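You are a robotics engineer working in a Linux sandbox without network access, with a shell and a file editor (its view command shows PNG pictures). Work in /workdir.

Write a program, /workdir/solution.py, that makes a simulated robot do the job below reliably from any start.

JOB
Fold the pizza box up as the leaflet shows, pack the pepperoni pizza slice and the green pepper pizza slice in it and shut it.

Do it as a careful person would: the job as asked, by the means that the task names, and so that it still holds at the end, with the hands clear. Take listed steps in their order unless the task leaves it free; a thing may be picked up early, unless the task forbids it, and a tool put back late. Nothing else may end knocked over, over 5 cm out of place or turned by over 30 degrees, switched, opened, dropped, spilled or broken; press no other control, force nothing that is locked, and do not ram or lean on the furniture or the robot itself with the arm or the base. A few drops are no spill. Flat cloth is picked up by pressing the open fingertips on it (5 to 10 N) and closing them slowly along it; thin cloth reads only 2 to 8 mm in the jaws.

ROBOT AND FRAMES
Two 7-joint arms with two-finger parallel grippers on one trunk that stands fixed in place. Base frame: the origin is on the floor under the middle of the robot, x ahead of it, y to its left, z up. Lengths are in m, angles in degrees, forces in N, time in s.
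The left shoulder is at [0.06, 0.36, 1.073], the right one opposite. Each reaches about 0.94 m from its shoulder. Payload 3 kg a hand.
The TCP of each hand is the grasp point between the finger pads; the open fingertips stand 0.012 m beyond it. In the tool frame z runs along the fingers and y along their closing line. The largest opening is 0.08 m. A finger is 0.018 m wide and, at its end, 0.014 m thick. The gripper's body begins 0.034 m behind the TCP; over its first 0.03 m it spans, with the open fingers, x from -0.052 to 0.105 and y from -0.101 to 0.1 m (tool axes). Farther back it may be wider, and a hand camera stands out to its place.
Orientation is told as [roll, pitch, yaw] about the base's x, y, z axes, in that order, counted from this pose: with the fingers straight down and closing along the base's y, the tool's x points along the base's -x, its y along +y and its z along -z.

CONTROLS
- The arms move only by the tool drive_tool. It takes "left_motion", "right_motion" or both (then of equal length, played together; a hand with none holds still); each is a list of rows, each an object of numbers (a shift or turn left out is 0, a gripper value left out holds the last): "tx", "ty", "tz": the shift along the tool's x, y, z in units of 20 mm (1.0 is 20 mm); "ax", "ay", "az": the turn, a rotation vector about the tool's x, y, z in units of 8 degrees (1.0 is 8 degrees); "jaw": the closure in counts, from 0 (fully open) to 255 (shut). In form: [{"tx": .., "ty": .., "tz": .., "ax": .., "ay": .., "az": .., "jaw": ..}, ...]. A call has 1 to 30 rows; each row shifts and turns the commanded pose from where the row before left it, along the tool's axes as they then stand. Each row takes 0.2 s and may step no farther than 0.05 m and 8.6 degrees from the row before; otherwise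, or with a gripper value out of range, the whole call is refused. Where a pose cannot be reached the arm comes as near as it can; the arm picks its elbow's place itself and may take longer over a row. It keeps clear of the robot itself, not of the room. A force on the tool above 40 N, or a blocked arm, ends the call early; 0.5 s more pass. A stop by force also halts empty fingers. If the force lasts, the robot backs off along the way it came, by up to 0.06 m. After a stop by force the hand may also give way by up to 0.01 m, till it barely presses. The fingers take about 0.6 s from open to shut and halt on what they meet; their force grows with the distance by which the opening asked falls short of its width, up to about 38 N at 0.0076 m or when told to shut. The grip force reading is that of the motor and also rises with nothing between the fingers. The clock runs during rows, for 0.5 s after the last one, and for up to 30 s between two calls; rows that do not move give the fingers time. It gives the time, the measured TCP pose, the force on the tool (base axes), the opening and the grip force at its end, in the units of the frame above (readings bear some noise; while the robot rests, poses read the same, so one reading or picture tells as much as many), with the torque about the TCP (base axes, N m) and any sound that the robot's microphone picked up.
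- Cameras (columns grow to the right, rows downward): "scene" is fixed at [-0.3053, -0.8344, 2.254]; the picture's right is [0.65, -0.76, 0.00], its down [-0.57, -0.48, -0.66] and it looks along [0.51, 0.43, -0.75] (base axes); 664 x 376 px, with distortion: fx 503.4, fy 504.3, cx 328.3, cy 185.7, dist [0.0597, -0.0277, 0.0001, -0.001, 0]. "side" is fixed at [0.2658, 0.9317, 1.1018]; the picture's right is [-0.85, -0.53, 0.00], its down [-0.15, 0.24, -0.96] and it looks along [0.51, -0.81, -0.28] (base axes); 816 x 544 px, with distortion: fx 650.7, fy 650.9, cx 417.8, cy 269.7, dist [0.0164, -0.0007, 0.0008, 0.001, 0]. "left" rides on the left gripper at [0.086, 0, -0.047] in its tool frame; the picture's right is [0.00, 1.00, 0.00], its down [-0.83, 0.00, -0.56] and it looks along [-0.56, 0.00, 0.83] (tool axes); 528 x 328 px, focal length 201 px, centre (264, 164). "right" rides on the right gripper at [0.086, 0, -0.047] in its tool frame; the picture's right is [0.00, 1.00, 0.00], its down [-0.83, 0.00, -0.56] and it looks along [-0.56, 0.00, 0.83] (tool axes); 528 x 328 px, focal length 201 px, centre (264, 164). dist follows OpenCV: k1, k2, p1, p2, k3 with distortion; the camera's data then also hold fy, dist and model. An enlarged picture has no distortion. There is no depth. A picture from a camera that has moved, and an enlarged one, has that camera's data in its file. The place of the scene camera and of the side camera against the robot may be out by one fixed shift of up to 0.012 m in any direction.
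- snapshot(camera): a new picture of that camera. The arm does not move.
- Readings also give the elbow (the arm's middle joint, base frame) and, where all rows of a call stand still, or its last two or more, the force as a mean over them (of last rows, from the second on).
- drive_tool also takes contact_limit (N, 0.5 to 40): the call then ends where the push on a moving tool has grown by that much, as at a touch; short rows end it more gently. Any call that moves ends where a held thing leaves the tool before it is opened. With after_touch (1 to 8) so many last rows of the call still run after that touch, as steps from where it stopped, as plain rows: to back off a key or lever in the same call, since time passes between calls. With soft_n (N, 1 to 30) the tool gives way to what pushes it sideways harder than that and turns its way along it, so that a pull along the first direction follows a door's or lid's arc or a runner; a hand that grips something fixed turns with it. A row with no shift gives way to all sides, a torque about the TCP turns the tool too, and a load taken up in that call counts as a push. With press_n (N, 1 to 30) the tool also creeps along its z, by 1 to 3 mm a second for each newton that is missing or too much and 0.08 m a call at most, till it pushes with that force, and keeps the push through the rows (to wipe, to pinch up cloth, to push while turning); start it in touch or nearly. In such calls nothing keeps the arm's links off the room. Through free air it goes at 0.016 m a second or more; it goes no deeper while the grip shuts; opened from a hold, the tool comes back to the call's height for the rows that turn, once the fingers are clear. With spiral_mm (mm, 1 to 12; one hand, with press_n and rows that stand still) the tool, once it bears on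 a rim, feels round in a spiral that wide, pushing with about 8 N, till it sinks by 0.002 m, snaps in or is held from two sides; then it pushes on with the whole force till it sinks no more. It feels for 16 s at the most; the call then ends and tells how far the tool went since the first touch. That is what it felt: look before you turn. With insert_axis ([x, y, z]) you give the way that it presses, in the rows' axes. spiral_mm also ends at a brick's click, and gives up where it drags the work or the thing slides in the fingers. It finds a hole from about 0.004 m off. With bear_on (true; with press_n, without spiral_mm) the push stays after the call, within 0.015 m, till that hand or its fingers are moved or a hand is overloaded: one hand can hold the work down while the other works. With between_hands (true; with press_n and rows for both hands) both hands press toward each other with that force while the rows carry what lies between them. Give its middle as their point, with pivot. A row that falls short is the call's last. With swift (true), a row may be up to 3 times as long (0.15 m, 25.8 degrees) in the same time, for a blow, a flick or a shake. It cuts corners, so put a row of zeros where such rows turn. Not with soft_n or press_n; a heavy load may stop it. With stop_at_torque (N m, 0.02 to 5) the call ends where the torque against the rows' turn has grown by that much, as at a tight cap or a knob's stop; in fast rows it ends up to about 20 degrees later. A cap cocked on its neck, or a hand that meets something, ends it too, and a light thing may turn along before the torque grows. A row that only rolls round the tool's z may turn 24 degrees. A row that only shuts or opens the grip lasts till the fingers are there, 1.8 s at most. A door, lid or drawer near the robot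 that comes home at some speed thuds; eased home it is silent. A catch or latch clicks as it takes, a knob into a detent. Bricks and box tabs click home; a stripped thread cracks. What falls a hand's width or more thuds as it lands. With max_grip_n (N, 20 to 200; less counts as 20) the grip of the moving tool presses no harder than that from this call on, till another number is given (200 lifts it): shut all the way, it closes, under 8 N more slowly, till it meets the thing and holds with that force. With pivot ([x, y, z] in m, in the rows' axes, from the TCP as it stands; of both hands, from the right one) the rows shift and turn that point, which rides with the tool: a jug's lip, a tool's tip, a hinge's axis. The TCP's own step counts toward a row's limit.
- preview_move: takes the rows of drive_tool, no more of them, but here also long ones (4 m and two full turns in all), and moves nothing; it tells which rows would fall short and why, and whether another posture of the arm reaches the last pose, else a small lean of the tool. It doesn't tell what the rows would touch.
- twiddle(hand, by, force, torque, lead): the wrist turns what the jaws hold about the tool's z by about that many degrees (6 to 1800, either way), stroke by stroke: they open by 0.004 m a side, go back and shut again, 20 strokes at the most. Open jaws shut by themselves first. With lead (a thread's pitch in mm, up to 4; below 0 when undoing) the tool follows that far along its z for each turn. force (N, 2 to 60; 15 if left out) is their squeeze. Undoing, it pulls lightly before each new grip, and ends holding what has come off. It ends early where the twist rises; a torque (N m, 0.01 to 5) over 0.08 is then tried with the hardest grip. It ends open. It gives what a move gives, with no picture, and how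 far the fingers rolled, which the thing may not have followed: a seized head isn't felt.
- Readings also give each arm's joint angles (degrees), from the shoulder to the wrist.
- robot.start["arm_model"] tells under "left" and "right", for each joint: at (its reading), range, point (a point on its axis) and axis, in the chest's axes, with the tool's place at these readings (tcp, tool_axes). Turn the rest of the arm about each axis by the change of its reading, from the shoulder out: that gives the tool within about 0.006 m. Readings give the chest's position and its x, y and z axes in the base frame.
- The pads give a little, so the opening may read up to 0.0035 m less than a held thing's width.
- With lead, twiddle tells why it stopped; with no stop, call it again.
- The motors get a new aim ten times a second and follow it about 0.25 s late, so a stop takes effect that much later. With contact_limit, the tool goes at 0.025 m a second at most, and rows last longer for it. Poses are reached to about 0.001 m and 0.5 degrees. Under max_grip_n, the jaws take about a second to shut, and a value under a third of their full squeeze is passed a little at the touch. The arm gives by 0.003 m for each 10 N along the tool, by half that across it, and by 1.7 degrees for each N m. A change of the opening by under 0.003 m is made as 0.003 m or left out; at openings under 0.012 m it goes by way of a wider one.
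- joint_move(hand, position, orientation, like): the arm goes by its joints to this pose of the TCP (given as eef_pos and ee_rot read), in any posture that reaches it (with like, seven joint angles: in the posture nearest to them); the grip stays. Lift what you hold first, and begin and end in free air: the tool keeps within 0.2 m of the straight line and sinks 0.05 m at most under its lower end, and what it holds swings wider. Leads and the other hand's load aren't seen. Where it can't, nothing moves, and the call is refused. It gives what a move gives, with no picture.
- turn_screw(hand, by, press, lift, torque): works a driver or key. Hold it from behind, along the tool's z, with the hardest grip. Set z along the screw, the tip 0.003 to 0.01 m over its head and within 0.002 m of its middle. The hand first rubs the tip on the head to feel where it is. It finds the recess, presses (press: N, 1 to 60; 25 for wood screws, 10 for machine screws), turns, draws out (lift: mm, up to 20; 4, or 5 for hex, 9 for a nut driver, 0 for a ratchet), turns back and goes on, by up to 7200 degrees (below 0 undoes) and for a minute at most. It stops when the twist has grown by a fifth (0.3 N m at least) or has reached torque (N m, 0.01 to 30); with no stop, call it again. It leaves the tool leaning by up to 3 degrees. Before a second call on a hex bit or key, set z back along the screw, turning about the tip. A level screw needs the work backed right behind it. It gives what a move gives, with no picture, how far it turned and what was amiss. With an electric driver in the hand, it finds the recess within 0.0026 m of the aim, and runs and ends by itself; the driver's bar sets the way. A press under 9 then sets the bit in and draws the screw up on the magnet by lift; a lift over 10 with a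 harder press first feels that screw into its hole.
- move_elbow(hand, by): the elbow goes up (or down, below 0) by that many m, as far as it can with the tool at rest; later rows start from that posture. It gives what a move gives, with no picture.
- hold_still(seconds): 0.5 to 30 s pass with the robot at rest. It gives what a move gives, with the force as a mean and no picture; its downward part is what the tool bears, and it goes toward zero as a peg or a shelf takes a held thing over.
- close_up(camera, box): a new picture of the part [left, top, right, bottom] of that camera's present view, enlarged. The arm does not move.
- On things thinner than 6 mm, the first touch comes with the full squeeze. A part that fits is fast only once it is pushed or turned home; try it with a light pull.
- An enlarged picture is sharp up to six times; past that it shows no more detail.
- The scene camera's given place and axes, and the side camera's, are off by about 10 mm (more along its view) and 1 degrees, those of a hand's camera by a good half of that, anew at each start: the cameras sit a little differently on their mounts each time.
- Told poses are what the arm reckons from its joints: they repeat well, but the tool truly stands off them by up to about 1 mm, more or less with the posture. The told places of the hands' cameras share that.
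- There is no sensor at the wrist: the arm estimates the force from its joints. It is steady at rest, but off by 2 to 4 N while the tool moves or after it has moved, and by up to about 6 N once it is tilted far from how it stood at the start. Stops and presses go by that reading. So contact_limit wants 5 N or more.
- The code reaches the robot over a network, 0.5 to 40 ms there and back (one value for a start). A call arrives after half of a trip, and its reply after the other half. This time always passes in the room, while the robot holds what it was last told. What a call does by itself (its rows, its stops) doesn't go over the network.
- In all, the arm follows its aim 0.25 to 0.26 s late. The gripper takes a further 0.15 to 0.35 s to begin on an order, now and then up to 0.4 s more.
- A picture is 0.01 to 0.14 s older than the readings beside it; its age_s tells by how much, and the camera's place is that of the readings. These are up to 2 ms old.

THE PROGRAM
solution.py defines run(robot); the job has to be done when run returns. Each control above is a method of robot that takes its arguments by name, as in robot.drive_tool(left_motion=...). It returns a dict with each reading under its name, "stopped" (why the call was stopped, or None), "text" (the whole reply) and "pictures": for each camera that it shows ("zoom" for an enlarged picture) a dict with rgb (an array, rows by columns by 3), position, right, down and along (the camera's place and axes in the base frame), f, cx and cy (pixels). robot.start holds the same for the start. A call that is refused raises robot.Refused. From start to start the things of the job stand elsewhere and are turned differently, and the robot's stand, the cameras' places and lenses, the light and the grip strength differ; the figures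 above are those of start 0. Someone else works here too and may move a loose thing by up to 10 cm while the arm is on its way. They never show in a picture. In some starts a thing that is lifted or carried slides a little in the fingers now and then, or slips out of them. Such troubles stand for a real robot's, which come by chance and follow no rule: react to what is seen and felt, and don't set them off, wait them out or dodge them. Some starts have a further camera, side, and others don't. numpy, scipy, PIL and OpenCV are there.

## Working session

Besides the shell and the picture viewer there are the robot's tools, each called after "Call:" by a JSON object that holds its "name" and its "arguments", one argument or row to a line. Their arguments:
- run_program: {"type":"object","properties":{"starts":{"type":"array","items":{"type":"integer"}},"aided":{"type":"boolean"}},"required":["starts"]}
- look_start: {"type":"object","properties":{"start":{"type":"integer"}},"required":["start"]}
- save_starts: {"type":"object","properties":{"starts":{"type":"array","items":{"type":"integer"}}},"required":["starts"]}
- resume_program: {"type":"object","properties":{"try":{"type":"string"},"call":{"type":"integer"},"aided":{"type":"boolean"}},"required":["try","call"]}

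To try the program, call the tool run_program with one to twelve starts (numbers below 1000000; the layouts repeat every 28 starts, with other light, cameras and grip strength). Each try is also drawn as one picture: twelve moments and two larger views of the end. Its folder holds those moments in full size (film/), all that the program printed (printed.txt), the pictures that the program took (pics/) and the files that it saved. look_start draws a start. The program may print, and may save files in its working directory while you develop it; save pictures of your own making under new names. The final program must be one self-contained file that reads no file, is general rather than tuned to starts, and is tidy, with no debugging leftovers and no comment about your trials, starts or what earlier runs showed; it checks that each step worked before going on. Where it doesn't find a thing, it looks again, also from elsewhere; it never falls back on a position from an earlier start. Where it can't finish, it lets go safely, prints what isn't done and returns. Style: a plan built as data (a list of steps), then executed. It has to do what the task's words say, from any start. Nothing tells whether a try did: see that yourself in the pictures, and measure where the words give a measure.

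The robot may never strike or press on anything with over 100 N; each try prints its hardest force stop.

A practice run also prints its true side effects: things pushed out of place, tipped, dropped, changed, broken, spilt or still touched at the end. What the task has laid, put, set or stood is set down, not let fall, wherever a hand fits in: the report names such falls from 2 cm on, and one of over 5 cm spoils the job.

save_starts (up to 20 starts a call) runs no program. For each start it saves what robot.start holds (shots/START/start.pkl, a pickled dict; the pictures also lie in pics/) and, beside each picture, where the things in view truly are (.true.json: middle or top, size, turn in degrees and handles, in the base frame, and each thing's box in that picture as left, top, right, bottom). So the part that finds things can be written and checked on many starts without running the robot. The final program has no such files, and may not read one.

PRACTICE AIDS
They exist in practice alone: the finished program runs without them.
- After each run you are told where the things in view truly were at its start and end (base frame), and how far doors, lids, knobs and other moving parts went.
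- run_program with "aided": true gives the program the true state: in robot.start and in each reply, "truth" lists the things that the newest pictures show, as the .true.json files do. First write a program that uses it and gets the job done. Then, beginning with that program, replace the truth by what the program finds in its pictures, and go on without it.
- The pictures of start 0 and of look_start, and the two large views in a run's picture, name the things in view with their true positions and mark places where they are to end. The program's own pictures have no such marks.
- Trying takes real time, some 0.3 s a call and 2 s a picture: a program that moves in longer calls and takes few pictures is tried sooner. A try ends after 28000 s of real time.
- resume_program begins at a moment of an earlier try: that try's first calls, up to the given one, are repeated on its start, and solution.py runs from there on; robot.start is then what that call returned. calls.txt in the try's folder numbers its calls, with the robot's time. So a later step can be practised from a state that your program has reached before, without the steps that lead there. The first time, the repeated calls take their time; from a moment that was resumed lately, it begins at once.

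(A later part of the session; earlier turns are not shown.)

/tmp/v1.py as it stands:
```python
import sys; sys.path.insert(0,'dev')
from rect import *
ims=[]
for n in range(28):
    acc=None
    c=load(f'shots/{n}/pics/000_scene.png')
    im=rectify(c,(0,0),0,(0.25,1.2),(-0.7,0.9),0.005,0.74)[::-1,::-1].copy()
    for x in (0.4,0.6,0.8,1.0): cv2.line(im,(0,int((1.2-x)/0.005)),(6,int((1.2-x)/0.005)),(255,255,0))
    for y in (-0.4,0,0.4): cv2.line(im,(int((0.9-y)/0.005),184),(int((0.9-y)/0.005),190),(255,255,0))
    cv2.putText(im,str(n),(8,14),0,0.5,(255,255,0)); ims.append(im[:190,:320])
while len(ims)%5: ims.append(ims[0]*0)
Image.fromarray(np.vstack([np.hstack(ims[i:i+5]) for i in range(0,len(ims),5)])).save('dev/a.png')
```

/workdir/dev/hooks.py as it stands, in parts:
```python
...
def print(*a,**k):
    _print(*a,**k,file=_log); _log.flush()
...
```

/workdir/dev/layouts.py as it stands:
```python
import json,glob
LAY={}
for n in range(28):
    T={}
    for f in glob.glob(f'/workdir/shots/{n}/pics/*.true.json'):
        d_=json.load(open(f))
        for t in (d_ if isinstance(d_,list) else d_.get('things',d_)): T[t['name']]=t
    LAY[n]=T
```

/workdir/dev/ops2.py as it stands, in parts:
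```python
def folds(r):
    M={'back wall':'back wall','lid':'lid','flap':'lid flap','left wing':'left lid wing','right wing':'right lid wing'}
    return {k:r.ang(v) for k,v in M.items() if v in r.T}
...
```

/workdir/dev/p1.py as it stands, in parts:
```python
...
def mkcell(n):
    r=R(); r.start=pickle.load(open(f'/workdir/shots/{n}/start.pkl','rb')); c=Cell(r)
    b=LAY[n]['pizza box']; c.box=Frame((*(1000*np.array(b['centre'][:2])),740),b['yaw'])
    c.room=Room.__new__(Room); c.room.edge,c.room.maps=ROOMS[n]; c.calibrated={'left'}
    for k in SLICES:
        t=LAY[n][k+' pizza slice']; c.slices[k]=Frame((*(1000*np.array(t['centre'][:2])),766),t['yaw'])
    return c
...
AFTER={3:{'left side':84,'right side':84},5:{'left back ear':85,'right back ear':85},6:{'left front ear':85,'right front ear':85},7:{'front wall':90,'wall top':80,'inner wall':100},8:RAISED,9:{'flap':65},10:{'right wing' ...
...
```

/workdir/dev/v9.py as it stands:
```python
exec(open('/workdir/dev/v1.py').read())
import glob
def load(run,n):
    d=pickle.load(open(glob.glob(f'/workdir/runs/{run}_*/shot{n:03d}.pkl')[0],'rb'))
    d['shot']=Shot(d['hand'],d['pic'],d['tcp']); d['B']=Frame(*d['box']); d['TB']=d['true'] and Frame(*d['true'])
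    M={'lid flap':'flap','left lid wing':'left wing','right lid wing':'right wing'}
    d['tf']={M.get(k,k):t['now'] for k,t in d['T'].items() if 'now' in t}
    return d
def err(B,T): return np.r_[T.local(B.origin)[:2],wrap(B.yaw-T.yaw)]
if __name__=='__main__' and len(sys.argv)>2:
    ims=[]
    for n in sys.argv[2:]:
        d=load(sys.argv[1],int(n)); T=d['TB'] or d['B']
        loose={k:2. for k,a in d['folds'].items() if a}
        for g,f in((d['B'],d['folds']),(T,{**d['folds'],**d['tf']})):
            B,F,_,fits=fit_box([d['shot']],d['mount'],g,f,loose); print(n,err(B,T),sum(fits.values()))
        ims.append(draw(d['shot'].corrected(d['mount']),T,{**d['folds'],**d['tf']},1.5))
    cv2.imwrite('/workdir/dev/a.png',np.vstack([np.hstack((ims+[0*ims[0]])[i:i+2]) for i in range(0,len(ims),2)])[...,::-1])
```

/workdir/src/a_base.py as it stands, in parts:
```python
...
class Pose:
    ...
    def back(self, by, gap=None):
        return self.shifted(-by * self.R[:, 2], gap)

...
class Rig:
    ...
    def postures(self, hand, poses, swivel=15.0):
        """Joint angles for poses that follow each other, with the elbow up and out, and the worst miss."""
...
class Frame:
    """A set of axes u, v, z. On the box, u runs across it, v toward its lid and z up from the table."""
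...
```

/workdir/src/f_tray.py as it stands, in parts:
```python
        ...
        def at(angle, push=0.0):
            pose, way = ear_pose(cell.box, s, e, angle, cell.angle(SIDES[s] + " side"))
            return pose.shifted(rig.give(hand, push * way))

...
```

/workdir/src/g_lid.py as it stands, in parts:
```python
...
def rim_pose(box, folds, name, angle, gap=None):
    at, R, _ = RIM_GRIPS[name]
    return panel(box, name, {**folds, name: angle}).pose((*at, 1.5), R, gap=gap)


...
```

Call:
{"name": "run_program", "arguments": {
  "starts": [16,21,1,2,6],
  "aided": true
}}

```text
start 16: the program ran to its end; ended at 185 s after 94 calls; force stops 1, the hardest at 40 N; side effects: none; picture: runs/072_start16/film.png
truly, at the start (base frame, m): pizza box middle [0.571, 0.301, 0.741], turned -8.0 degrees; pepperoni pizza slice middle [0.789, -0.085, 0.761], turned 75.0 degrees; pizza box inside top [0.571, 0.303, 0.743], turned -8.0 degrees; green pepper pizza slice middle [0.637, -0.034, 0.761], turned 70.0 degrees; pizza box back wall middle [0.587, 0.421, 0.741], turned to -0.0 degrees (shut 90.0, open 0.0); pizza box left back ear middle [0.473, 0.436, 0.741], turned to 0.0 degrees (shut 90.0, open 0.0); pizza box right back ear middle [0.701, 0.404, 0.741], turned to 0.0 degrees (shut 90.0, open 0.0); pizza box left side middle [0.456, 0.317, 0.741], turned to 0.0 degrees (shut 90.0, open 0.0); pizza box lid middle [0.603, 0.535, 0.741], turned to 0.0 degrees (shut 90.0, open 0.0); pizza box right side middle [0.685, 0.285, 0.741], turned to 0.0 degrees (shut 90.0, open 0.0); serving board middle [0.713, -0.06, 0.746], turned 72.0 degrees; pizza box left lid wing middle [0.499, 0.553, 0.741], turned to 0.0 degrees (shut 90.0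, open 0.0); pizza box right lid wing middle [0.708, 0.524, 0.741], turned to 0.0 degrees (shut 90.0, open 0.0); pizza box front wall middle [0.554, 0.182, 0.741], turned to -0.0 degrees (shut 90.0, open 0.0); pizza box left front ear middle [0.439, 0.196, 0.741], turned to -0.0 degrees (shut 90.0, open 0.0); pizza box wall top middle [0.55, 0.155, 0.741], turned to -0.0 degrees (shut 90.0, open 0.0)
truly, at the end (base frame, m): pizza box middle [0.588, 0.299, 0.741], turned -8.0 degrees; pepperoni pizza slice middle [0.789, -0.085, 0.761], turned 75.0 degrees; pizza box inside top [0.589, 0.301, 0.743], turned -8.0 degrees; green pepper pizza slice middle [0.637, -0.034, 0.761], turned 70.0 degrees; pizza box left side middle [0.495, 0.312, 0.766], turned to 83.8 degrees (shut 90.0, open 0.0); pizza box left back ear middle [0.511, 0.431, 0.765], turned to 0.5 degrees (shut 90.0, open 0.0); pizza box back wall middle [0.604, 0.419, 0.741], turned to 0.0 degrees (shut 90.0, open 0.0); pizza box left front ear middle [0.479, 0.19, 0.765], turned to 0.2 degrees (shut 90.0, open 0.0); pizza box left lid wing middle [0.515, 0.551, 0.742], turned to 0.0 degrees (shut 90.0, open 0.0); pizza box front wall middle [0.572, 0.179, 0.742], turned to 0.5 degrees (shut 90.0, open 0.0); pizza box lid middle [0.62, 0.533, 0.741], turned to -0.0 degrees (shut 90.0, open 0.0); pizza box wall top middle [0.569, 0.152, 0.742], turned to -0.0 degrees (shut 90.0, open 0.0); pizza box right side middle [0.703, 0.284, 0.742], turned to 0.2 degrees (shut 90.0, open 0.0); pizza box right back ear middle [0.719, 0.403, 0.742], turned to 0.3 degrees (shut 90.0, open 0.0); pizza box inner wall middle [0.565, 0.126, 0.742], turned to -0.0 degrees (shut 90.0, open 0.0); pizza box right front ear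 middle [0.686, 0.162, 0.742], turned to 0.3 degrees (shut 90.0, open 0.0)
truly, parts that move: pizza box back wall turns from 90 (shut) to 0 (open) degrees: -0 at the start, -0 to 0.2 on the way, 0 at the end; pizza box left back ear turns from 90 (shut) to 0 (open) degrees: 0 at the start, -14.1 to 0.5 on the way, 0.5 at the end; pizza box right back ear turns from 90 (shut) to 0 (open) degrees: 0 at the start, 0 to 0.3 on the way, 0.3 at the end; pizza box left side turns from 90 (shut) to 0 (open) degrees: 0 at the start, 0 to 141.3 on the way, 83.8 at the end; pizza box lid turns from 90 (shut) to 0 (open) degrees: 0 at the start, -0.2 to 0 on the way, -0 at the end; pizza box right side turns from 90 (shut) to 0 (open) degrees: 0 at the start, 0 to 0.2 on the way, 0.2 at the end; pizza box left lid wing turns from 90 (shut) to 0 (open) degrees: 0 at the start, 0 to 0 on the way, 0 at the end; pizza box right lid wing turns from 90 (shut) to 0 (open) degrees: 0 at the start, 0 to 0 on the way, -0 at the end

start 21: the program ran to its end; ended at 177 s after 91 calls; force stops 1, the hardest at 40 N; side effects: none; picture: runs/072_start21/film.png
truly, at the start (base frame, m): pizza box middle [0.644, 0.249, 0.741], turned 3.0 degrees; pepperoni pizza slice middle [0.862, -0.058, 0.761], turned 175.0 degrees; pizza box inside top [0.644, 0.251, 0.743], turned 3.0 degrees; green pepper pizza slice middle [0.839, -0.216, 0.761], turned 170.0 degrees; pizza box back wall middle [0.638, 0.369, 0.741], turned to -0.0 degrees (shut 90.0, open 0.0); pizza box left back ear middle [0.522, 0.363, 0.741], turned to 0.0 degrees (shut 90.0, open 0.0); pizza box left side middle [0.529, 0.242, 0.741], turned to 0.0 degrees (shut 90.0, open 0.0); pizza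 box lid middle [0.631, 0.485, 0.741], turned to 0.0 degrees (shut 90.0, open 0.0); pizza box right back ear middle [0.753, 0.375, 0.741], turned to 0.0 degrees (shut 90.0, open 0.0); pizza box left lid wing middle [0.525, 0.482, 0.741], turned to 0.0 degrees (shut 90.0, open 0.0); pizza box right side middle [0.76, 0.255, 0.741], turned to 0.0 degrees (shut 90.0, open 0.0); pizza box right lid wing middle [0.737, 0.494, 0.741], turned to 0.0 degrees (shut 90.0, open 0.0); pizza box front wall middle [0.651, 0.128, 0.741], turned to -0.0 degrees (shut 90.0, open 0.0); pizza box left front ear middle [0.536, 0.12, 0.741], turned to -0.0 degrees (shut 90.0, open 0.0); pizza box wall top middle [0.652, 0.101, 0.741], turned to -0.0 degrees (shut 90.0, open 0.0); pizza box right front ear middle [0.766, 0.133, 0.741], turned to -0.0 degrees (shut 90.0, open 0.0)
truly, at the end (base frame, m): pizza box middle [0.686, 0.251, 0.742], turned 3.0 degrees; pepperoni pizza slice middle [0.862, -0.058, 0.761], turned 175.0 degrees; pizza box inside top [0.685, 0.252, 0.743], turned 3.0 degrees; green pepper pizza slice middle [0.839, -0.216, 0.761], turned 170.0 degrees; pizza box right side middle [0.801, 0.257, 0.742], turned to 0.7 degrees (shut 90.0, open 0.0); pizza box right back ear middle [0.794, 0.377, 0.742], turned to 0.2 degrees (shut 90.0, open 0.0); box leaflet middle [0.969, 0.347, 0.873], turned -92.0 degrees; pizza box back wall middle [0.679, 0.371, 0.742], turned to -0.1 degrees (shut 90.0, open 0.0); pizza box left side middle [0.591, 0.245, 0.766], turned to 83.3 degrees (shut 90.0, open 0.0); pizza box left back ear middle [0.585, 0.365, 0.765], turned to 0.7 degrees (shut 90.0, open 0.0); pizza box right front ear middle [0.808, 0.135, 0.742], turned to 0.3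 degrees (shut 90.0, open 0.0); pizza box front wall middle [0.693, 0.13, 0.742], turned to 0.1 degrees (shut 90.0, open 0.0); pizza box right lid wing middle [0.777, 0.496, 0.742], turned to 0.0 degrees (shut 90.0, open 0.0); pizza box wall top middle [0.694, 0.103, 0.742], turned to -0.1 degrees (shut 90.0, open 0.0); pizza box lid middle [0.672, 0.486, 0.741], turned to 0.1 degrees (shut 90.0, open 0.0); pizza box left front ear middle [0.599, 0.123, 0.765], turned to 0.7 degrees (shut 90.0, open 0.0)
truly, parts that move: pizza box back wall turns from 90 (shut) to 0 (open) degrees: -0 at the start, -0.1 to 0.4 on the way, -0.1 at the end; pizza box left back ear turns from 90 (shut) to 0 (open) degrees: 0 at the start, -12.1 to 0.7 on the way, 0.7 at the end; pizza box left side turns from 90 (shut) to 0 (open) degrees: 0 at the start, 0 to 140.4 on the way, 83.3 at the end; pizza box lid turns from 90 (shut) to 0 (open) degrees: 0 at the start, -0.4 to 0.1 on the way, 0.1 at the end; pizza box right back ear turns from 90 (shut) to 0 (open) degrees: 0 at the start, 0 to 0.2 on the way, 0.2 at the end; pizza box left lid wing turns from 90 (shut) to 0 (open) degrees: 0 at the start, 0 to 0 on the way, 0 at the end; pizza box right side turns from 90 (shut) to 0 (open) degrees: 0 at the start, 0 to 0.7 on the way, 0.7 at the end; pizza box right lid wing turns from 90 (shut) to 0 (open) degrees: 0 at the start, 0 to 0 on the way, 0 at the end

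start 1: the program ran to its end; ended at 140 s after 90 calls; force stops 0; side effects: none; picture: runs/072_start1/film.png
truly, at the start (base frame, m): pizza box middle [0.642, 0.087, 0.741], turned -3.0 degrees; pepperoni pizza slice middle [0.618, -0.292, 0.761], turned -115.0 degrees; pizza box inside top [0.642, 0.088, 0.743], turned -3.0 degrees; green pepper pizza slice middle [0.759, -0.367, 0.761], turned -120.0 degrees; pizza box left back ear middle [0.532, 0.212, 0.741], turned to 0.0 degrees (shut 90.0, open 0.0); pizza box back wall middle [0.648, 0.207, 0.741], turned to -0.0 degrees (shut 90.0, open 0.0); pizza box left side middle [0.526, 0.092, 0.741], turned to 0.0 degrees (shut 90.0, open 0.0); pizza box left lid wing middle [0.548, 0.331, 0.741], turned to 0.0 degrees (shut 90.0, open 0.0); pizza box lid middle [0.653, 0.323, 0.741], turned to 0.0 degrees (shut 90.0, open 0.0); pizza box right back ear middle [0.763, 0.201, 0.741], turned to 0.0 degrees (shut 90.0, open 0.0); pizza box right side middle [0.757, 0.081, 0.741], turned to 0.0 degrees (shut 90.0, open 0.0); pizza box left front ear middle [0.521, -0.03, 0.741], turned to -0.0 degrees (shut 90.0, open 0.0); serving board middle [0.688, -0.329, 0.746], turned -118.0 degrees; pizza box front wall middle [0.636, -0.034, 0.741], turned to -0.0 degrees (shut 90.0, open 0.0); pizza box wall top middle [0.635, -0.061, 0.741], turned to -0.0 degrees (shut 90.0, open 0.0); pizza box right lid wing middle [0.759, 0.321, 0.741], turned to 0.0 degrees (shut 90.0, open 0.0)
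truly, at the end (base frame, m): pizza box middle [0.642, 0.087, 0.741], turned -3.0 degrees; pepperoni pizza slice middle [0.616, -0.295, 0.761], turned -115.0 degrees; pizza box inside top [0.642, 0.088, 0.743], turned -3.0 degrees; green pepper pizza slice middle [0.759, -0.367, 0.761], turned -120.0 degrees; serving board middle [0.688, -0.329, 0.746], turned -118.0 degrees; pizza box inner wall middle [0.633, -0.088, 0.741], turned to 0.0 degrees (shut 90.0, open 0.0); pizza box wall top middle [0.635, -0.061, 0.741], turned to -0.0 degrees (shut 90.0, open 0.0); pizza box left back ear middle [0.532, 0.212, 0.741], turned to 0.0 degrees (shut 90.0, open 0.0); pizza box front wall middle [0.636, -0.034, 0.741], turned to -0.0 degrees (shut 90.0, open 0.0); pizza box back wall middle [0.648, 0.207, 0.741], turned to -0.0 degrees (shut 90.0, open 0.0); pizza box left side middle [0.526, 0.092, 0.741], turned to 0.0 degrees (shut 90.0, open 0.0); pizza box left front ear middle [0.521, -0.03, 0.741], turned to -0.0 degrees (shut 90.0, open 0.0); pizza box right front ear middle [0.751, -0.041, 0.741], turned to -0.0 degrees (shut 90.0, open 0.0); pizza box left lid wing middle [0.548, 0.331, 0.741], turned to 0.0 degrees (shut 90.0, open 0.0); pizza box lid middle [0.653, 0.323, 0.741], turned to 0.0 degrees (shut 90.0, open 0.0); pizza box right back ear middle [0.763, 0.201, 0.741], turned to 0.0 degrees (shut 90.0, open 0.0)
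truly, parts that move: pizza box left back ear turns from 90 (shut) to 0 (open) degrees: 0 at the start, 0 to 0 on the way, 0 at the end; pizza box back wall turns from 90 (shut) to 0 (open) degrees: -0 at the start, -0 to -0 on the way, -0 at the end; pizza box left side turns from 90 (shut) to 0 (open) degrees: 0 at the start, 0 to 0 on the way, 0 at the end; pizza box left lid wing turns from 90 (shut) to 0 (open) degrees: 0 at the start, 0 to 0 on the way, 0 at the end; pizza box lid turns from 90 (shut) to 0 (open) degrees: 0 at the start, 0 to 0 on the way, 0 at the end; pizza box right back ear turns from 90 (shut) to 0 (open) degrees: 0 at the start, 0 to 0 on the way, 0 at the end; pizza box right side turns from 90 (shut) to 0 (open) degrees: 0 at the start, 0 to 0 on the way, 0 at the end; pizza box left front ear turns from 90 (shut) to 0 (open) degrees: -0 at the start, -0 to -0 on the way, -0 at the end

start 2: the program ran to its end; ended at 85 s after 56 calls; force stops 0; side effects: none; picture: runs/072_start2/film.png
truly, at the start (base frame, m): pizza box middle [0.731, 0.213, 0.741], turned -8.0 degrees; pepperoni pizza slice middle [0.679, -0.252, 0.761], turned -72.0 degrees; pizza box inside top [0.732, 0.215, 0.743], turned -8.0 degrees; green pepper pizza slice middle [0.833, -0.21, 0.761], turned -77.0 degrees; pizza box left side middle [0.617, 0.229, 0.741], turned to 0.0 degrees (shut 90.0, open 0.0); pizza box left back ear middle [0.633, 0.348, 0.741], turned to 0.0 degrees (shut 90.0, open 0.0); pizza box left front ear middle [0.601, 0.107, 0.741], turned to -0.0 degrees (shut 90.0, open 0.0); pizza box left lid wing middle [0.659, 0.465, 0.741], turned to 0.0 degrees (shut 90.0, open 0.0); pizza box back wall middle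 [0.748, 0.333, 0.741], turned to -0.0 degrees (shut 90.0, open 0.0); serving board middle [0.756, -0.231, 0.746], turned -75.0 degrees; pizza box lid middle [0.763, 0.447, 0.741], turned to 0.0 degrees (shut 90.0, open 0.0); pizza box front wall middle [0.715, 0.094, 0.741], turned to -0.0 degrees (shut 90.0, open 0.0); pizza box wall top middle [0.712, 0.066, 0.741], turned to -0.0 degrees (shut 90.0, open 0.0); pizza box inner wall middle [0.708, 0.04, 0.741], turned to 0.0 degrees (shut 90.0, open 0.0); pizza box right side middle [0.846, 0.198, 0.741], turned to 0.0 degrees (shut 90.0, open 0.0); pizza box right back ear middle [0.862, 0.317, 0.741], turned to 0.0 degrees (shut 90.0, open 0.0)
truly, at the end (base frame, m): pizza box middle [0.731, 0.213, 0.741], turned -8.0 degrees; pepperoni pizza slice middle [0.681, -0.252, 0.761], turned -72.0 degrees; pizza box inside top [0.732, 0.215, 0.743], turned -8.0 degrees; green pepper pizza slice middle [0.833, -0.21, 0.761], turned -77.0 degrees; serving board middle [0.756, -0.231, 0.746], turned -75.0 degrees; pizza box left side middle [0.617, 0.229, 0.741], turned to 0.0 degrees (shut 90.0, open 0.0); pizza box left back ear middle [0.633, 0.348, 0.741], turned to 0.0 degrees (shut 90.0, open 0.0); pizza box inner wall middle [0.708, 0.04, 0.741], turned to 0.0 degrees (shut 90.0, open 0.0); pizza box left front ear middle [0.601, 0.107, 0.741], turned to -0.0 degrees (shut 90.0, open 0.0); pizza box wall top middle [0.712, 0.066, 0.741], turned to -0.0 degrees (shut 90.0, open 0.0); pizza box left lid wing middle [0.659, 0.465, 0.741], turned to 0.0 degrees (shut 90.0, open 0.0); pizza box back wall middle [0.748, 0.333, 0.741], turned to -0.0 degrees (shut 90.0, open 0.0); pizza box front wall middle [0.715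, 0.094, 0.741], turned to -0.0 degrees (shut 90.0, open 0.0); pizza box right front ear middle [0.829, 0.076, 0.741], turned to -0.0 degrees (shut 90.0, open 0.0); pizza box lid middle [0.763, 0.447, 0.741], turned to 0.0 degrees (shut 90.0, open 0.0); pizza box right side middle [0.846, 0.198, 0.741], turned to 0.0 degrees (shut 90.0, open 0.0)
truly, parts that move: pizza box left side turns from 90 (shut) to 0 (open) degrees: 0 at the start, 0 to 0 on the way, 0 at the end; pizza box left back ear turns from 90 (shut) to 0 (open) degrees: 0 at the start, 0 to 0 on the way, 0 at the end; pizza box left front ear turns from 90 (shut) to 0 (open) degrees: -0 at the start, -0 to -0 on the way, -0 at the end; pizza box left lid wing turns from 90 (shut) to 0 (open) degrees: 0 at the start, 0 to 0 on the way, 0 at the end; pizza box back wall turns from 90 (shut) to 0 (open) degrees: -0 at the start, -0 to -0 on the way, -0 at the end; pizza box lid turns from 90 (shut) to 0 (open) degrees: 0 at the start, 0 to 0 on the way, 0 at the end; pizza box front wall turns from 90 (shut) to 0 (open) degrees: -0 at the start, -0 to -0 on the way, -0 at the end; pizza box wall top turns from 90 (shut) to 0 (open) degrees: -0 at the start, -0 to -0 on the way, -0 at the end

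start 6: the program ran to its end; ended at 86 s after 54 calls; force stops 0; side effects: pepperoni slice broken; picture: runs/072_start6/film.png
truly, at the start (base frame, m): pizza box middle [0.691, 0.119, 0.741], turned 36.0 degrees; pepperoni pizza slice middle [0.704, -0.26, 0.761], turned -46.0 degrees; pizza box inside top [0.69, 0.121, 0.743], turned 36.0 degrees; green pepper pizza slice middle [0.825, -0.156, 0.761], turned -51.0 degrees; pizza box left lid wing middle [0.464, 0.25, 0.741], turned to 0.0 degrees (shut 90.0, open 0.0); pizza box left back ear middle [0.526, 0.148, 0.741], turned to 0.0 degrees (shut 90.0, open 0.0); pizza box lid middle [0.551, 0.31, 0.741], turned to -0.0 degrees (shut 90.0, open 0.0); pizza box back wall middle [0.619, 0.217, 0.741], turned to -0.0 degrees (shut 90.0, open 0.0); pizza box lid flap middle [0.486, 0.4, 0.741], turned to 0.0 degrees (shut 90.0, open 0.0); pizza box left side middle [0.597, 0.051, 0.741], turned to 0.0 degrees (shut 90.0, open 0.0); pizza box right lid wing middle [0.635, 0.375, 0.741], turned to 0.0 degrees (shut 90.0, open 0.0); pizza box right back ear middle [0.713, 0.285, 0.741], turned to 0.0 degrees (shut 90.0, open 0.0); pizza box right side middle [0.784, 0.188, 0.741], turned to 0.0 degrees (shut 90.0, open 0.0); pizza box left front ear middle [0.669, -0.048, 0.741], turned to -0.0 degrees (shut 90.0, open 0.0); serving board middle [0.764, -0.208, 0.746], turned -49.0 degrees; pizza box front wall middle [0.762, 0.022, 0.741], turned to -0.0 degrees (shut 90.0, open 0.0)
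truly, at the end (base frame, m): pizza box middle [0.691, 0.119, 0.741], turned 36.0 degrees; pepperoni pizza slice middle [0.704, -0.261, 0.761], turned -46.0 degrees; pizza box inside top [0.69, 0.121, 0.743], turned 36.0 degrees; green pepper pizza slice middle [0.825, -0.156, 0.761], turned -51.0 degrees; serving board middle [0.764, -0.208, 0.746], turned -49.0 degrees; pizza box left front ear middle [0.669, -0.048, 0.741], turned to -0.0 degrees (shut 90.0, open 0.0); pizza box left lid wing middle [0.464, 0.25, 0.741], turned to 0.0 degrees (shut 90.0, open 0.0); pizza box left back ear middle [0.526, 0.148, 0.741], turned to 0.0 degrees (shut 90.0, open 0.0); pizza box inner wall middle [0.794, -0.022, 0.741], turned to 0.0 degrees (shut 90.0, open 0.0); pizza box lid middle [0.551, 0.31, 0.741], turned to -0.0 degrees (shut 90.0, open 0.0); pizza box back wall middle [0.619, 0.217, 0.741], turned to -0.0 degrees (shut 90.0, open 0.0); pizza box wall top middle [0.778, 0.0, 0.741], turned to -0.0 degrees (shut 90.0, open 0.0); pizza box front wall middle [0.762, 0.022, 0.741], turned to -0.0 degrees (shut 90.0, open 0.0); pizza box lid flap middle [0.486, 0.4, 0.741], turned to 0.0 degrees (shut 90.0, open 0.0); pizza box left side middle [0.597, 0.051, 0.741], turned to 0.0 degrees (shut 90.0, open 0.0); pizza box right lid wing middle [0.635, 0.375, 0.741], turned to 0.0 degrees (shut 90.0, open 0.0)
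truly, parts that move: pizza box left lid wing turns from 90 (shut) to 0 (open) degrees: 0 at the start, 0 to 0 on the way, 0 at the end; pizza box left back ear turns from 90 (shut) to 0 (open) degrees: 0 at the start, 0 to 0 on the way, 0 at the end; pizza box lid turns from 90 (shut) to 0 (open) degrees: -0 at the start, -0 to -0 on the way, -0 at the end; pizza box back wall turns from 90 (shut) to 0 (open) degrees: -0 at the start, -0 to -0 on the way, -0 at the end; pizza box lid flap turns from 90 (shut) to 0 (open) degrees: 0 at the start, 0 to 0 on the way, 0 at the end; pizza box left side turns from 90 (shut) to 0 (open) degrees: 0 at the start, 0 to 0 on the way, 0 at the end; pizza box right lid wing turns from 90 (shut) to 0 (open) degrees: 0 at the start, 0 to 0 on the way, 0 at the end; pizza box right back ear turns from 90 (shut) to 0 (open) degrees: 0 at the start, 0 to 0 on the way, 0 at the end
```

```bash
cd /workdir; for n in 1 2 6; do cat runs/072_start$n/log.txt | cut -c1-150; done; for n in 16 21; do grep -B4 -A1 "^STOP" runs/072_start$n/log.txt | cut -c1-150; grep pressed runs/072_start$n/log.txt; done
```

```text
  9 ask 53 r [ -24.1 -378.    15.4] e [-0.4  0.4  0.5] F [-0.  1.  1.] w 51.5 2 
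  15 held r [ -6.3  -9.5 -12.5] e [0.1 0.  0. ] F [ 2.  1. -1.] w 51.9 2 
[0.054, 0.13, 0.018]
  27 ask 52.5 r [ -24.1 -380.    15.9] e [0.  0.1 0.6] F [0. 2. 0.] w 52.6 1 
  33 held r [ -7.5  -8.4 -10.4] e [-0.2  0.4 -0.1] F [ 2.  1. -4.] w 53.0 2 
[0.054, 0.13, 0.018]
  45 ask 52 r [ -24.9 -381.9   15. ] e [-0.3 -0.6  0. ] F [ 1. -0.  0.] w 51.9 1 
  51 held r [-6.6 -6.5 -6.5] e [ 0.1 -0.2  0. ] F [ 2.  1. -2.] w 53.0 3 
[0.054, 0.13, 0.018]
  63 ask 52 r [ -24.8 -382.5   15.9] e [-0.3 -0.1  0.6] F [1. 0. 0.] w 51.1 1 
  69 held r [ -6.6  -9.4 -12.4] e [-0.4 -0.3 -0.1] F [ 0.  0. -2.] w 51.9 3 
[0.054, 0.13, 0.018]
  81 ask 52 r [ -26.2 -382.2   16.6] e [-0.4 -0.1  0.7] F [1. 1. 2.] w 51.5 2 
  87 held r [-7.4 -9.4 -9.4] e [ 0.1  0.  -0.1] F [ 0.  1. -2.] w 51.1 1 
[0.054, 0.13, 0.018]
  9 ask 52.3 r [ -52.4 -465.6   15.2] e [ 0.2 -0.4  0.2] F [-1. -0. -1.] w 52.5 2 
  15 held r [ -6.7  -8.7 -10.7] e [0.  0.3 0.2] F [-2.  1. -4.] w 52.5 2 
[0.054, 0.13, 0.018]
  27 ask 51.5 r [ -51.1 -466.3   14.9] e [-0.1 -0.7  0.1] F [-1. -2. -0.] w 50.8 2 
  33 held r [ -6.3  -8.2 -12.2] e [ 0.2  0.  -0.3] F [-2. -0. -2.] w 50.8 2 
[0.054, 0.13, 0.018]
STOP 45 drive_tool stopped in row 4 (right hand): the held thing left the tool; the commanded pose is now the measured one
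  47 ask 51 r [ -49.9 -465.2   15.5] e [ 0.3 -0.2  0.5] F [-2.  0.  1.] w 50.8 3 
  53 held r [ -6.9  -9.8 -11.8] e [-0.2 -0.2 -0.7] F [-2. -1. -1.] w 50.8 2 
[0.054, 0.13, 0.018]
  9 ask 50 r [  13.2 -378.6   15.4] e [0.2 0.6 0.6] F [ 0. -1. -0.] w 51.0 3 
  15 held r [ -6.5  -9.4 -12.4] e [-0.2 -0.4 -0.1] F [ 1. -1. -2.] w 50.7 2 
[0.054, 0.13, 0.018]
  27 ask 48 r [  13.7 -379.6   15.7] e [ 0.5 -0.   0.5] F [ 1. -0. -0.] w 49.1 3 
  33 held r [ -8.3 -11.9 -22. ] e [-0.3 -0.2  0.5] F [-1. -1. -1.] w 48.4 2 
[0.054, 0.13, 0.018]
  45 ask 0 r [  13.  -380.2   15.4] e [ 0.2 -0.1  0.6] F [-1. -1. -0.] w 24.4 29 
  51 held r [-6.2 -6.1 -6.1] e [-0.3  0.1 -0.4] F [-0. -1. -2.] w 19.2 34 
[0.054, 0.13, 0.018]
  58 18 69 67 l [ 35.2  23.8 -44.2   0.4] e [1.3 0.1 9.9] F [-9.  0. 27.] w 68.8 6 
  59 21 67 65 l [ 31.5  27.5 -44.4   0.8] e [1.6 0.1 9.9] F [-9. -1. 28.] w 66.5 7 
  60 23 65 63 l [ 28.7  29.9 -44.4   1. ] e [0.9 0.  8.9] F [-7. -2. 25.] w 64.6 5 
  61 25 63 61 l [ 24.8  32.7 -44.3   1.3] e [1.2 0.2 9.1] F [-7. -0. 24.] w 61.9 5 
STOP 63 drive_tool stopped in row 4 (left hand): the force on the tool passed its limit at 40 N (the readings are from after the stop); the commanded 
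Could not fold up one side: stopped in row 4 (left hand): the force on the tool passed its limit at 40 N (the readings are from after the stop); the c
  29 pressed l [ 48.1   0.1 -45.6   2.7] e [ 2.9  0.2 10.7] F [ 1.  1. 28.] w 79.8 0 
  49 pressed l [ 47.7   0.2 -45.7   2.8] e [ 3.4  0.3 10.7] F [-1.  1. 27.] w 79.4 0 
  79 pressed l [ 48.1   0.1 -45.7   2.7] e [2.7 0.6 9.2] F [ 5. -1. 25.] w 79.8 0 
  79 25 22 21 l [-11.   15.3 -42.8   0.9] e [ 2.  -1.   8.4] F [-8.  1. 25.] w 20.9 2 
  80 26 19 17 l [-13.5  15.2 -43.    1.1] e [ 1.2 -0.8  8.1] F [-12.   0.  23.] w 18.7 6 
  81 26 19 13 l [-15.2  14.9 -43.    1.7] e [ 1.9 -0.8  7.9] F [-7. -0. 22.] w 16.8 12 
  82 held l [-15.5  14.8 -42.8   1.7] e [ 2.  -0.8  7.9] F [-7. -0. 22.] w 16.3 10 
STOP 83 drive_tool stopped in row 3 (left hand): the force on the tool passed its limit at 40 N (the readings are from after the stop); the commanded 
Could not fold up one side: stopped in row 3 (left hand): the force on the tool passed its limit at 40 N (the readings are from after the stop); the c
  28 pressed l [ 48.7   0.8 -45.1   3.6] e [ 4.  -0.7 11.5] F [-2.  3. 27.] w 79.9 0 
  48 pressed l [ 48.8   0.6 -45.1   3.4] e [ 4.2 -1.1 11.5] F [-3.  1. 28.] w 79.9 0 
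  71 pressed l [ 48.2   0.8 -45.2   3.6] e [ 4.4 -0.9 10.3] F [ 2. -1. 24.] w 79.4 0 
```

```bash
cd /workdir; sed -i "s#runs/{run}_\*/shot#runs/{run}*/shot#" dev/v9.py; python3 dev/v9.py 071_start21 361 440; cp dev/a.png dev/b.png; python3 dev/v9.py 071_start0 89 101; python3 -c "
import cv2,numpy as np
cv2.imwrite('dev/a.png',np.vstack([cv2.imread('dev/b.png'),cv2.imread('dev/a.png')]))"
```

```text
361 [-0.55 -5.11  0.23] [162   0]
361 [-0.29  0.13  0.21] [144   0]
440 [ 2.22 -4.37  0.28] [175  32]
440 [ 1.88 -3.26  0.29] [180   5]
89 [5.81 7.97 0.14] [131   1]
89 [ 0.33  0.36 -0.01] [111   1]
101 [8.51 7.99 0.02] [195   6]
101 [ 1.82  0.66 -0.02] [118   0]
```

View /workdir/dev/a.png

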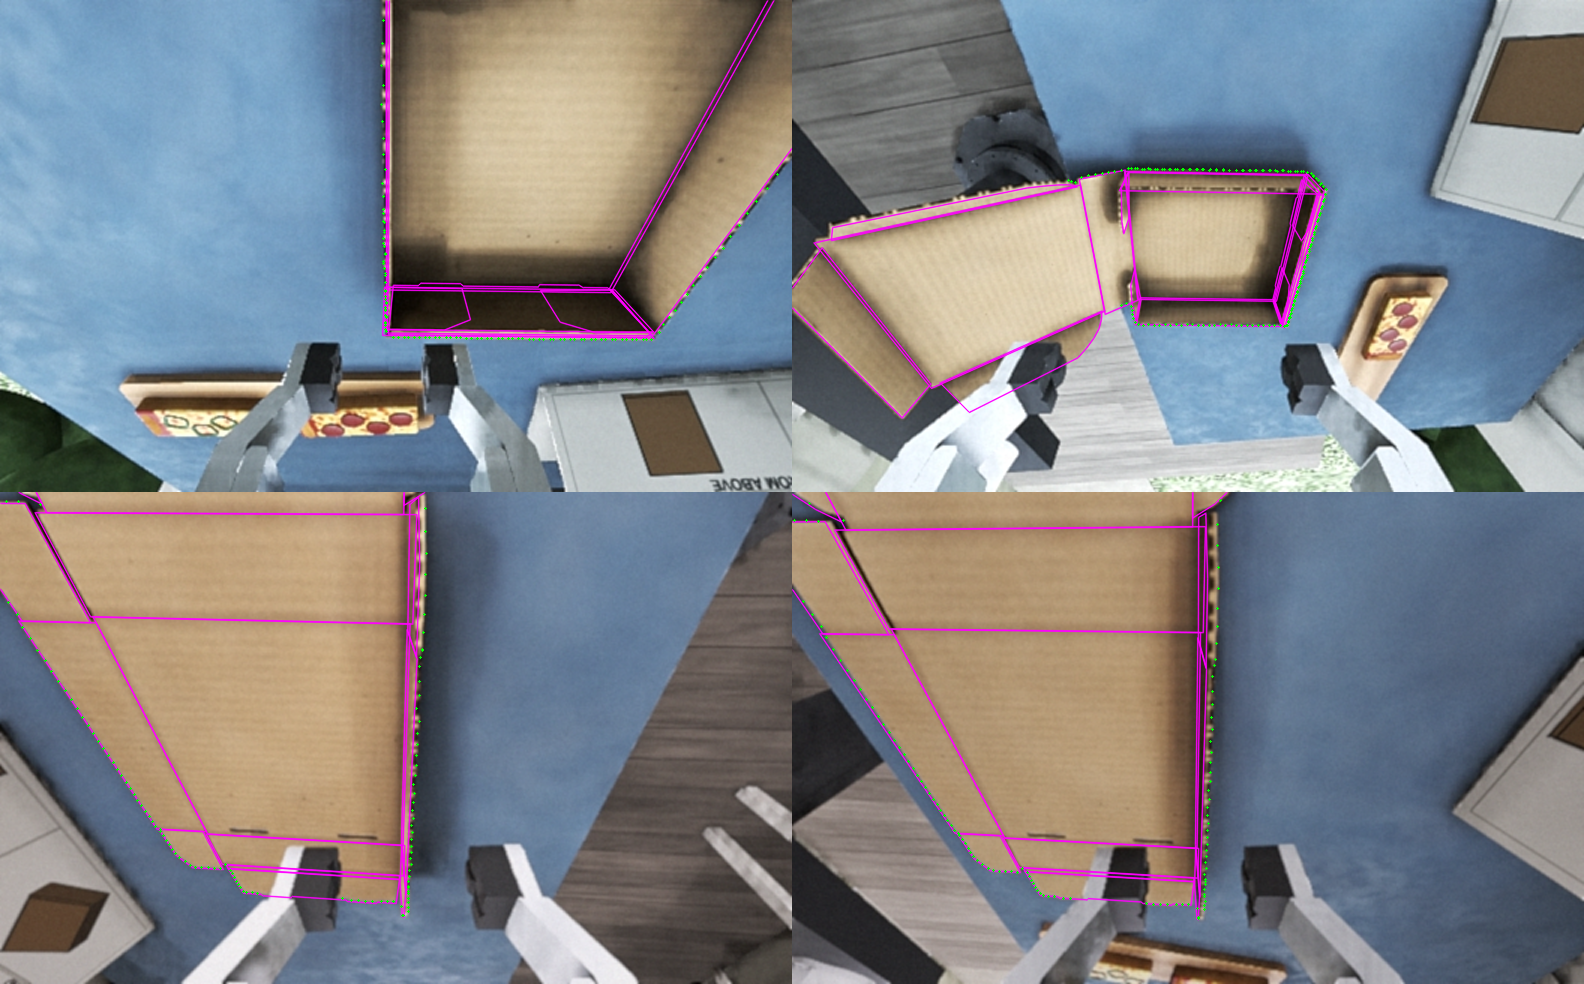

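```bash
cd /workdir; cat > dev/p3.py <<'E'
import sys; args=sys.argv[1:]; sys.argv=sys.argv[:1]; __name__='x'
exec(open('/workdir/dev/p1.py').read())
c=mkcell(0); c.folds={k:v for d in AFTER.values() for k,v in d.items()}; c.folds.update({'back wall':33,'lid':3})
print(c.rig.arms['right'].range.T)
for name,hand in (('left wing','right'),('right wing','left')):
  for B in ((630,110,80),(612,150,76),(550,205,81),(550,205,95),(550,205,65),(600,150,90),(660,50,82)):
    b=Frame((*B[:2],740),B[2]); at=lambda a:rim_pose(b,c.folds,name,a)
    P=[at(0).back(60),at(0),at(50),at(100),at(58).back(60)]
    for sw in(15,):
        Q,m=c.rig.postures(hand,P,sw); print(name,B,sw,'%.1f'%m,Q[0],Q[2],Q[3])
E
python3 dev/p3.py
```

```text
[[-164.  -99. -164.    6. -164.  -33. -209.]
 [ 164.   99.  164.  174.  164.  179.  119.]]
left wing (630, 110, 80) 15 0.0 [ -9.  19.  47. 161. 155.  67. -66.] [  4.  20.  49. 138.  87.  12.  -7.] [ 18.  27.  34. 117.  -7.  57.  61.]
left wing (612, 150, 76) 15 1.6 [ -36.   69.   65.  154.  160.   56. -117.] [ 20.  23.  42. 130.  98.   6.  -9.] [ 27.  31.  30. 110.  -4.  57.  68.]
left wing (550, 205, 81) 15 61.0 [-36.  95.  57. 156. -26. -29.  38.] [  6.  34.  50. 144. -13. -14.  86.] [ 33.  31.  31. 110.  -5.  57.  70.]
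left wing (550, 205, 95) 15 0.0 [ -6.  20.  45. 159. 140.  64. -62.] [  7.  19.  50. 140.  75.  17.  -3.] [ 25.  27.  35. 117.  -9.  58.  56.]
left wing (550, 205, 65) 15 26.5 [160.  93. -67. 120. 160.   1.  66.] [ 41.  31.  29. 134.  11. -19.  94.] [42. 37. 25. 99.  0. 57. 84.]
left wing (600, 150, 90) 15 0.0 [-13.  19.  46. 160. 138.  65. -62.] [ -0.  19.  52. 141.  74.  17.  -4.] [ 16.  27.  38. 119. -11.  57.  56.]
left wing (660, 50, 82) 15 0.0 [-26.  18.  47. 162. 135.  65. -62.] [-14.  17.  56. 144.  75.  18.  -6.] [  7.  24.  38. 123.  -9.  56.  54.]
right wing (630, 110, 80) 15 0.0 [-64.  22.  36. 152.  61.  71. -40.] [-51.   4.  55. 152.  44.  50. -23.] [-10.   1.  32. 149.  -9.  48.  14.]
right wing (612, 150, 76) 15 0.0 [ 101.  -28. -137.  146.   45.   72.  -34.] [ 92. -16. -99. 153.  21.  48. -16.] [ 73.  -5. -58. 154. -19.  46.  11.]
right wing (550, 205, 81) 15 0.0 [  80.  -25. -133.  155.   36.   73.  -36.] [ 43. -16. -60. 166.  23.  49. -22.] [ 49. -19. -42. 167. -30.  48.  20.]
right wing (550, 205, 95) 15 4.5 [-160.  -22.  118.  169.   71.   96.  -62.] [-75. -69.  83. 170.  89. 109. -41.] [ 29. -15.  -8. 168.  -5.  46.  26.]
right wing (550, 205, 65) 15 0.0 [-70.  31.  26. 131.  30.  89. -34.] [-10.   3.  -7. 149.  23.  63. -40.] [ 49. -16. -51. 163. -40.  45.   3.]
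right wing (600, 150, 90) 15 0.0 [  86.  -21. -123.  166.   64.   64.  -46.] [ 66. -15. -64. 165.  44.  37. -15.] [ 81.  -9. -60. 156. -14.  48.  30.]
right wing (660, 50, 82) 15 0.0 [-53.  22.  38. 153.  76.  68. -43.] [-53.  15.  66. 148.  41.  39. -11.] [-21.  13.  48. 138. -16.  52.  28.]
```

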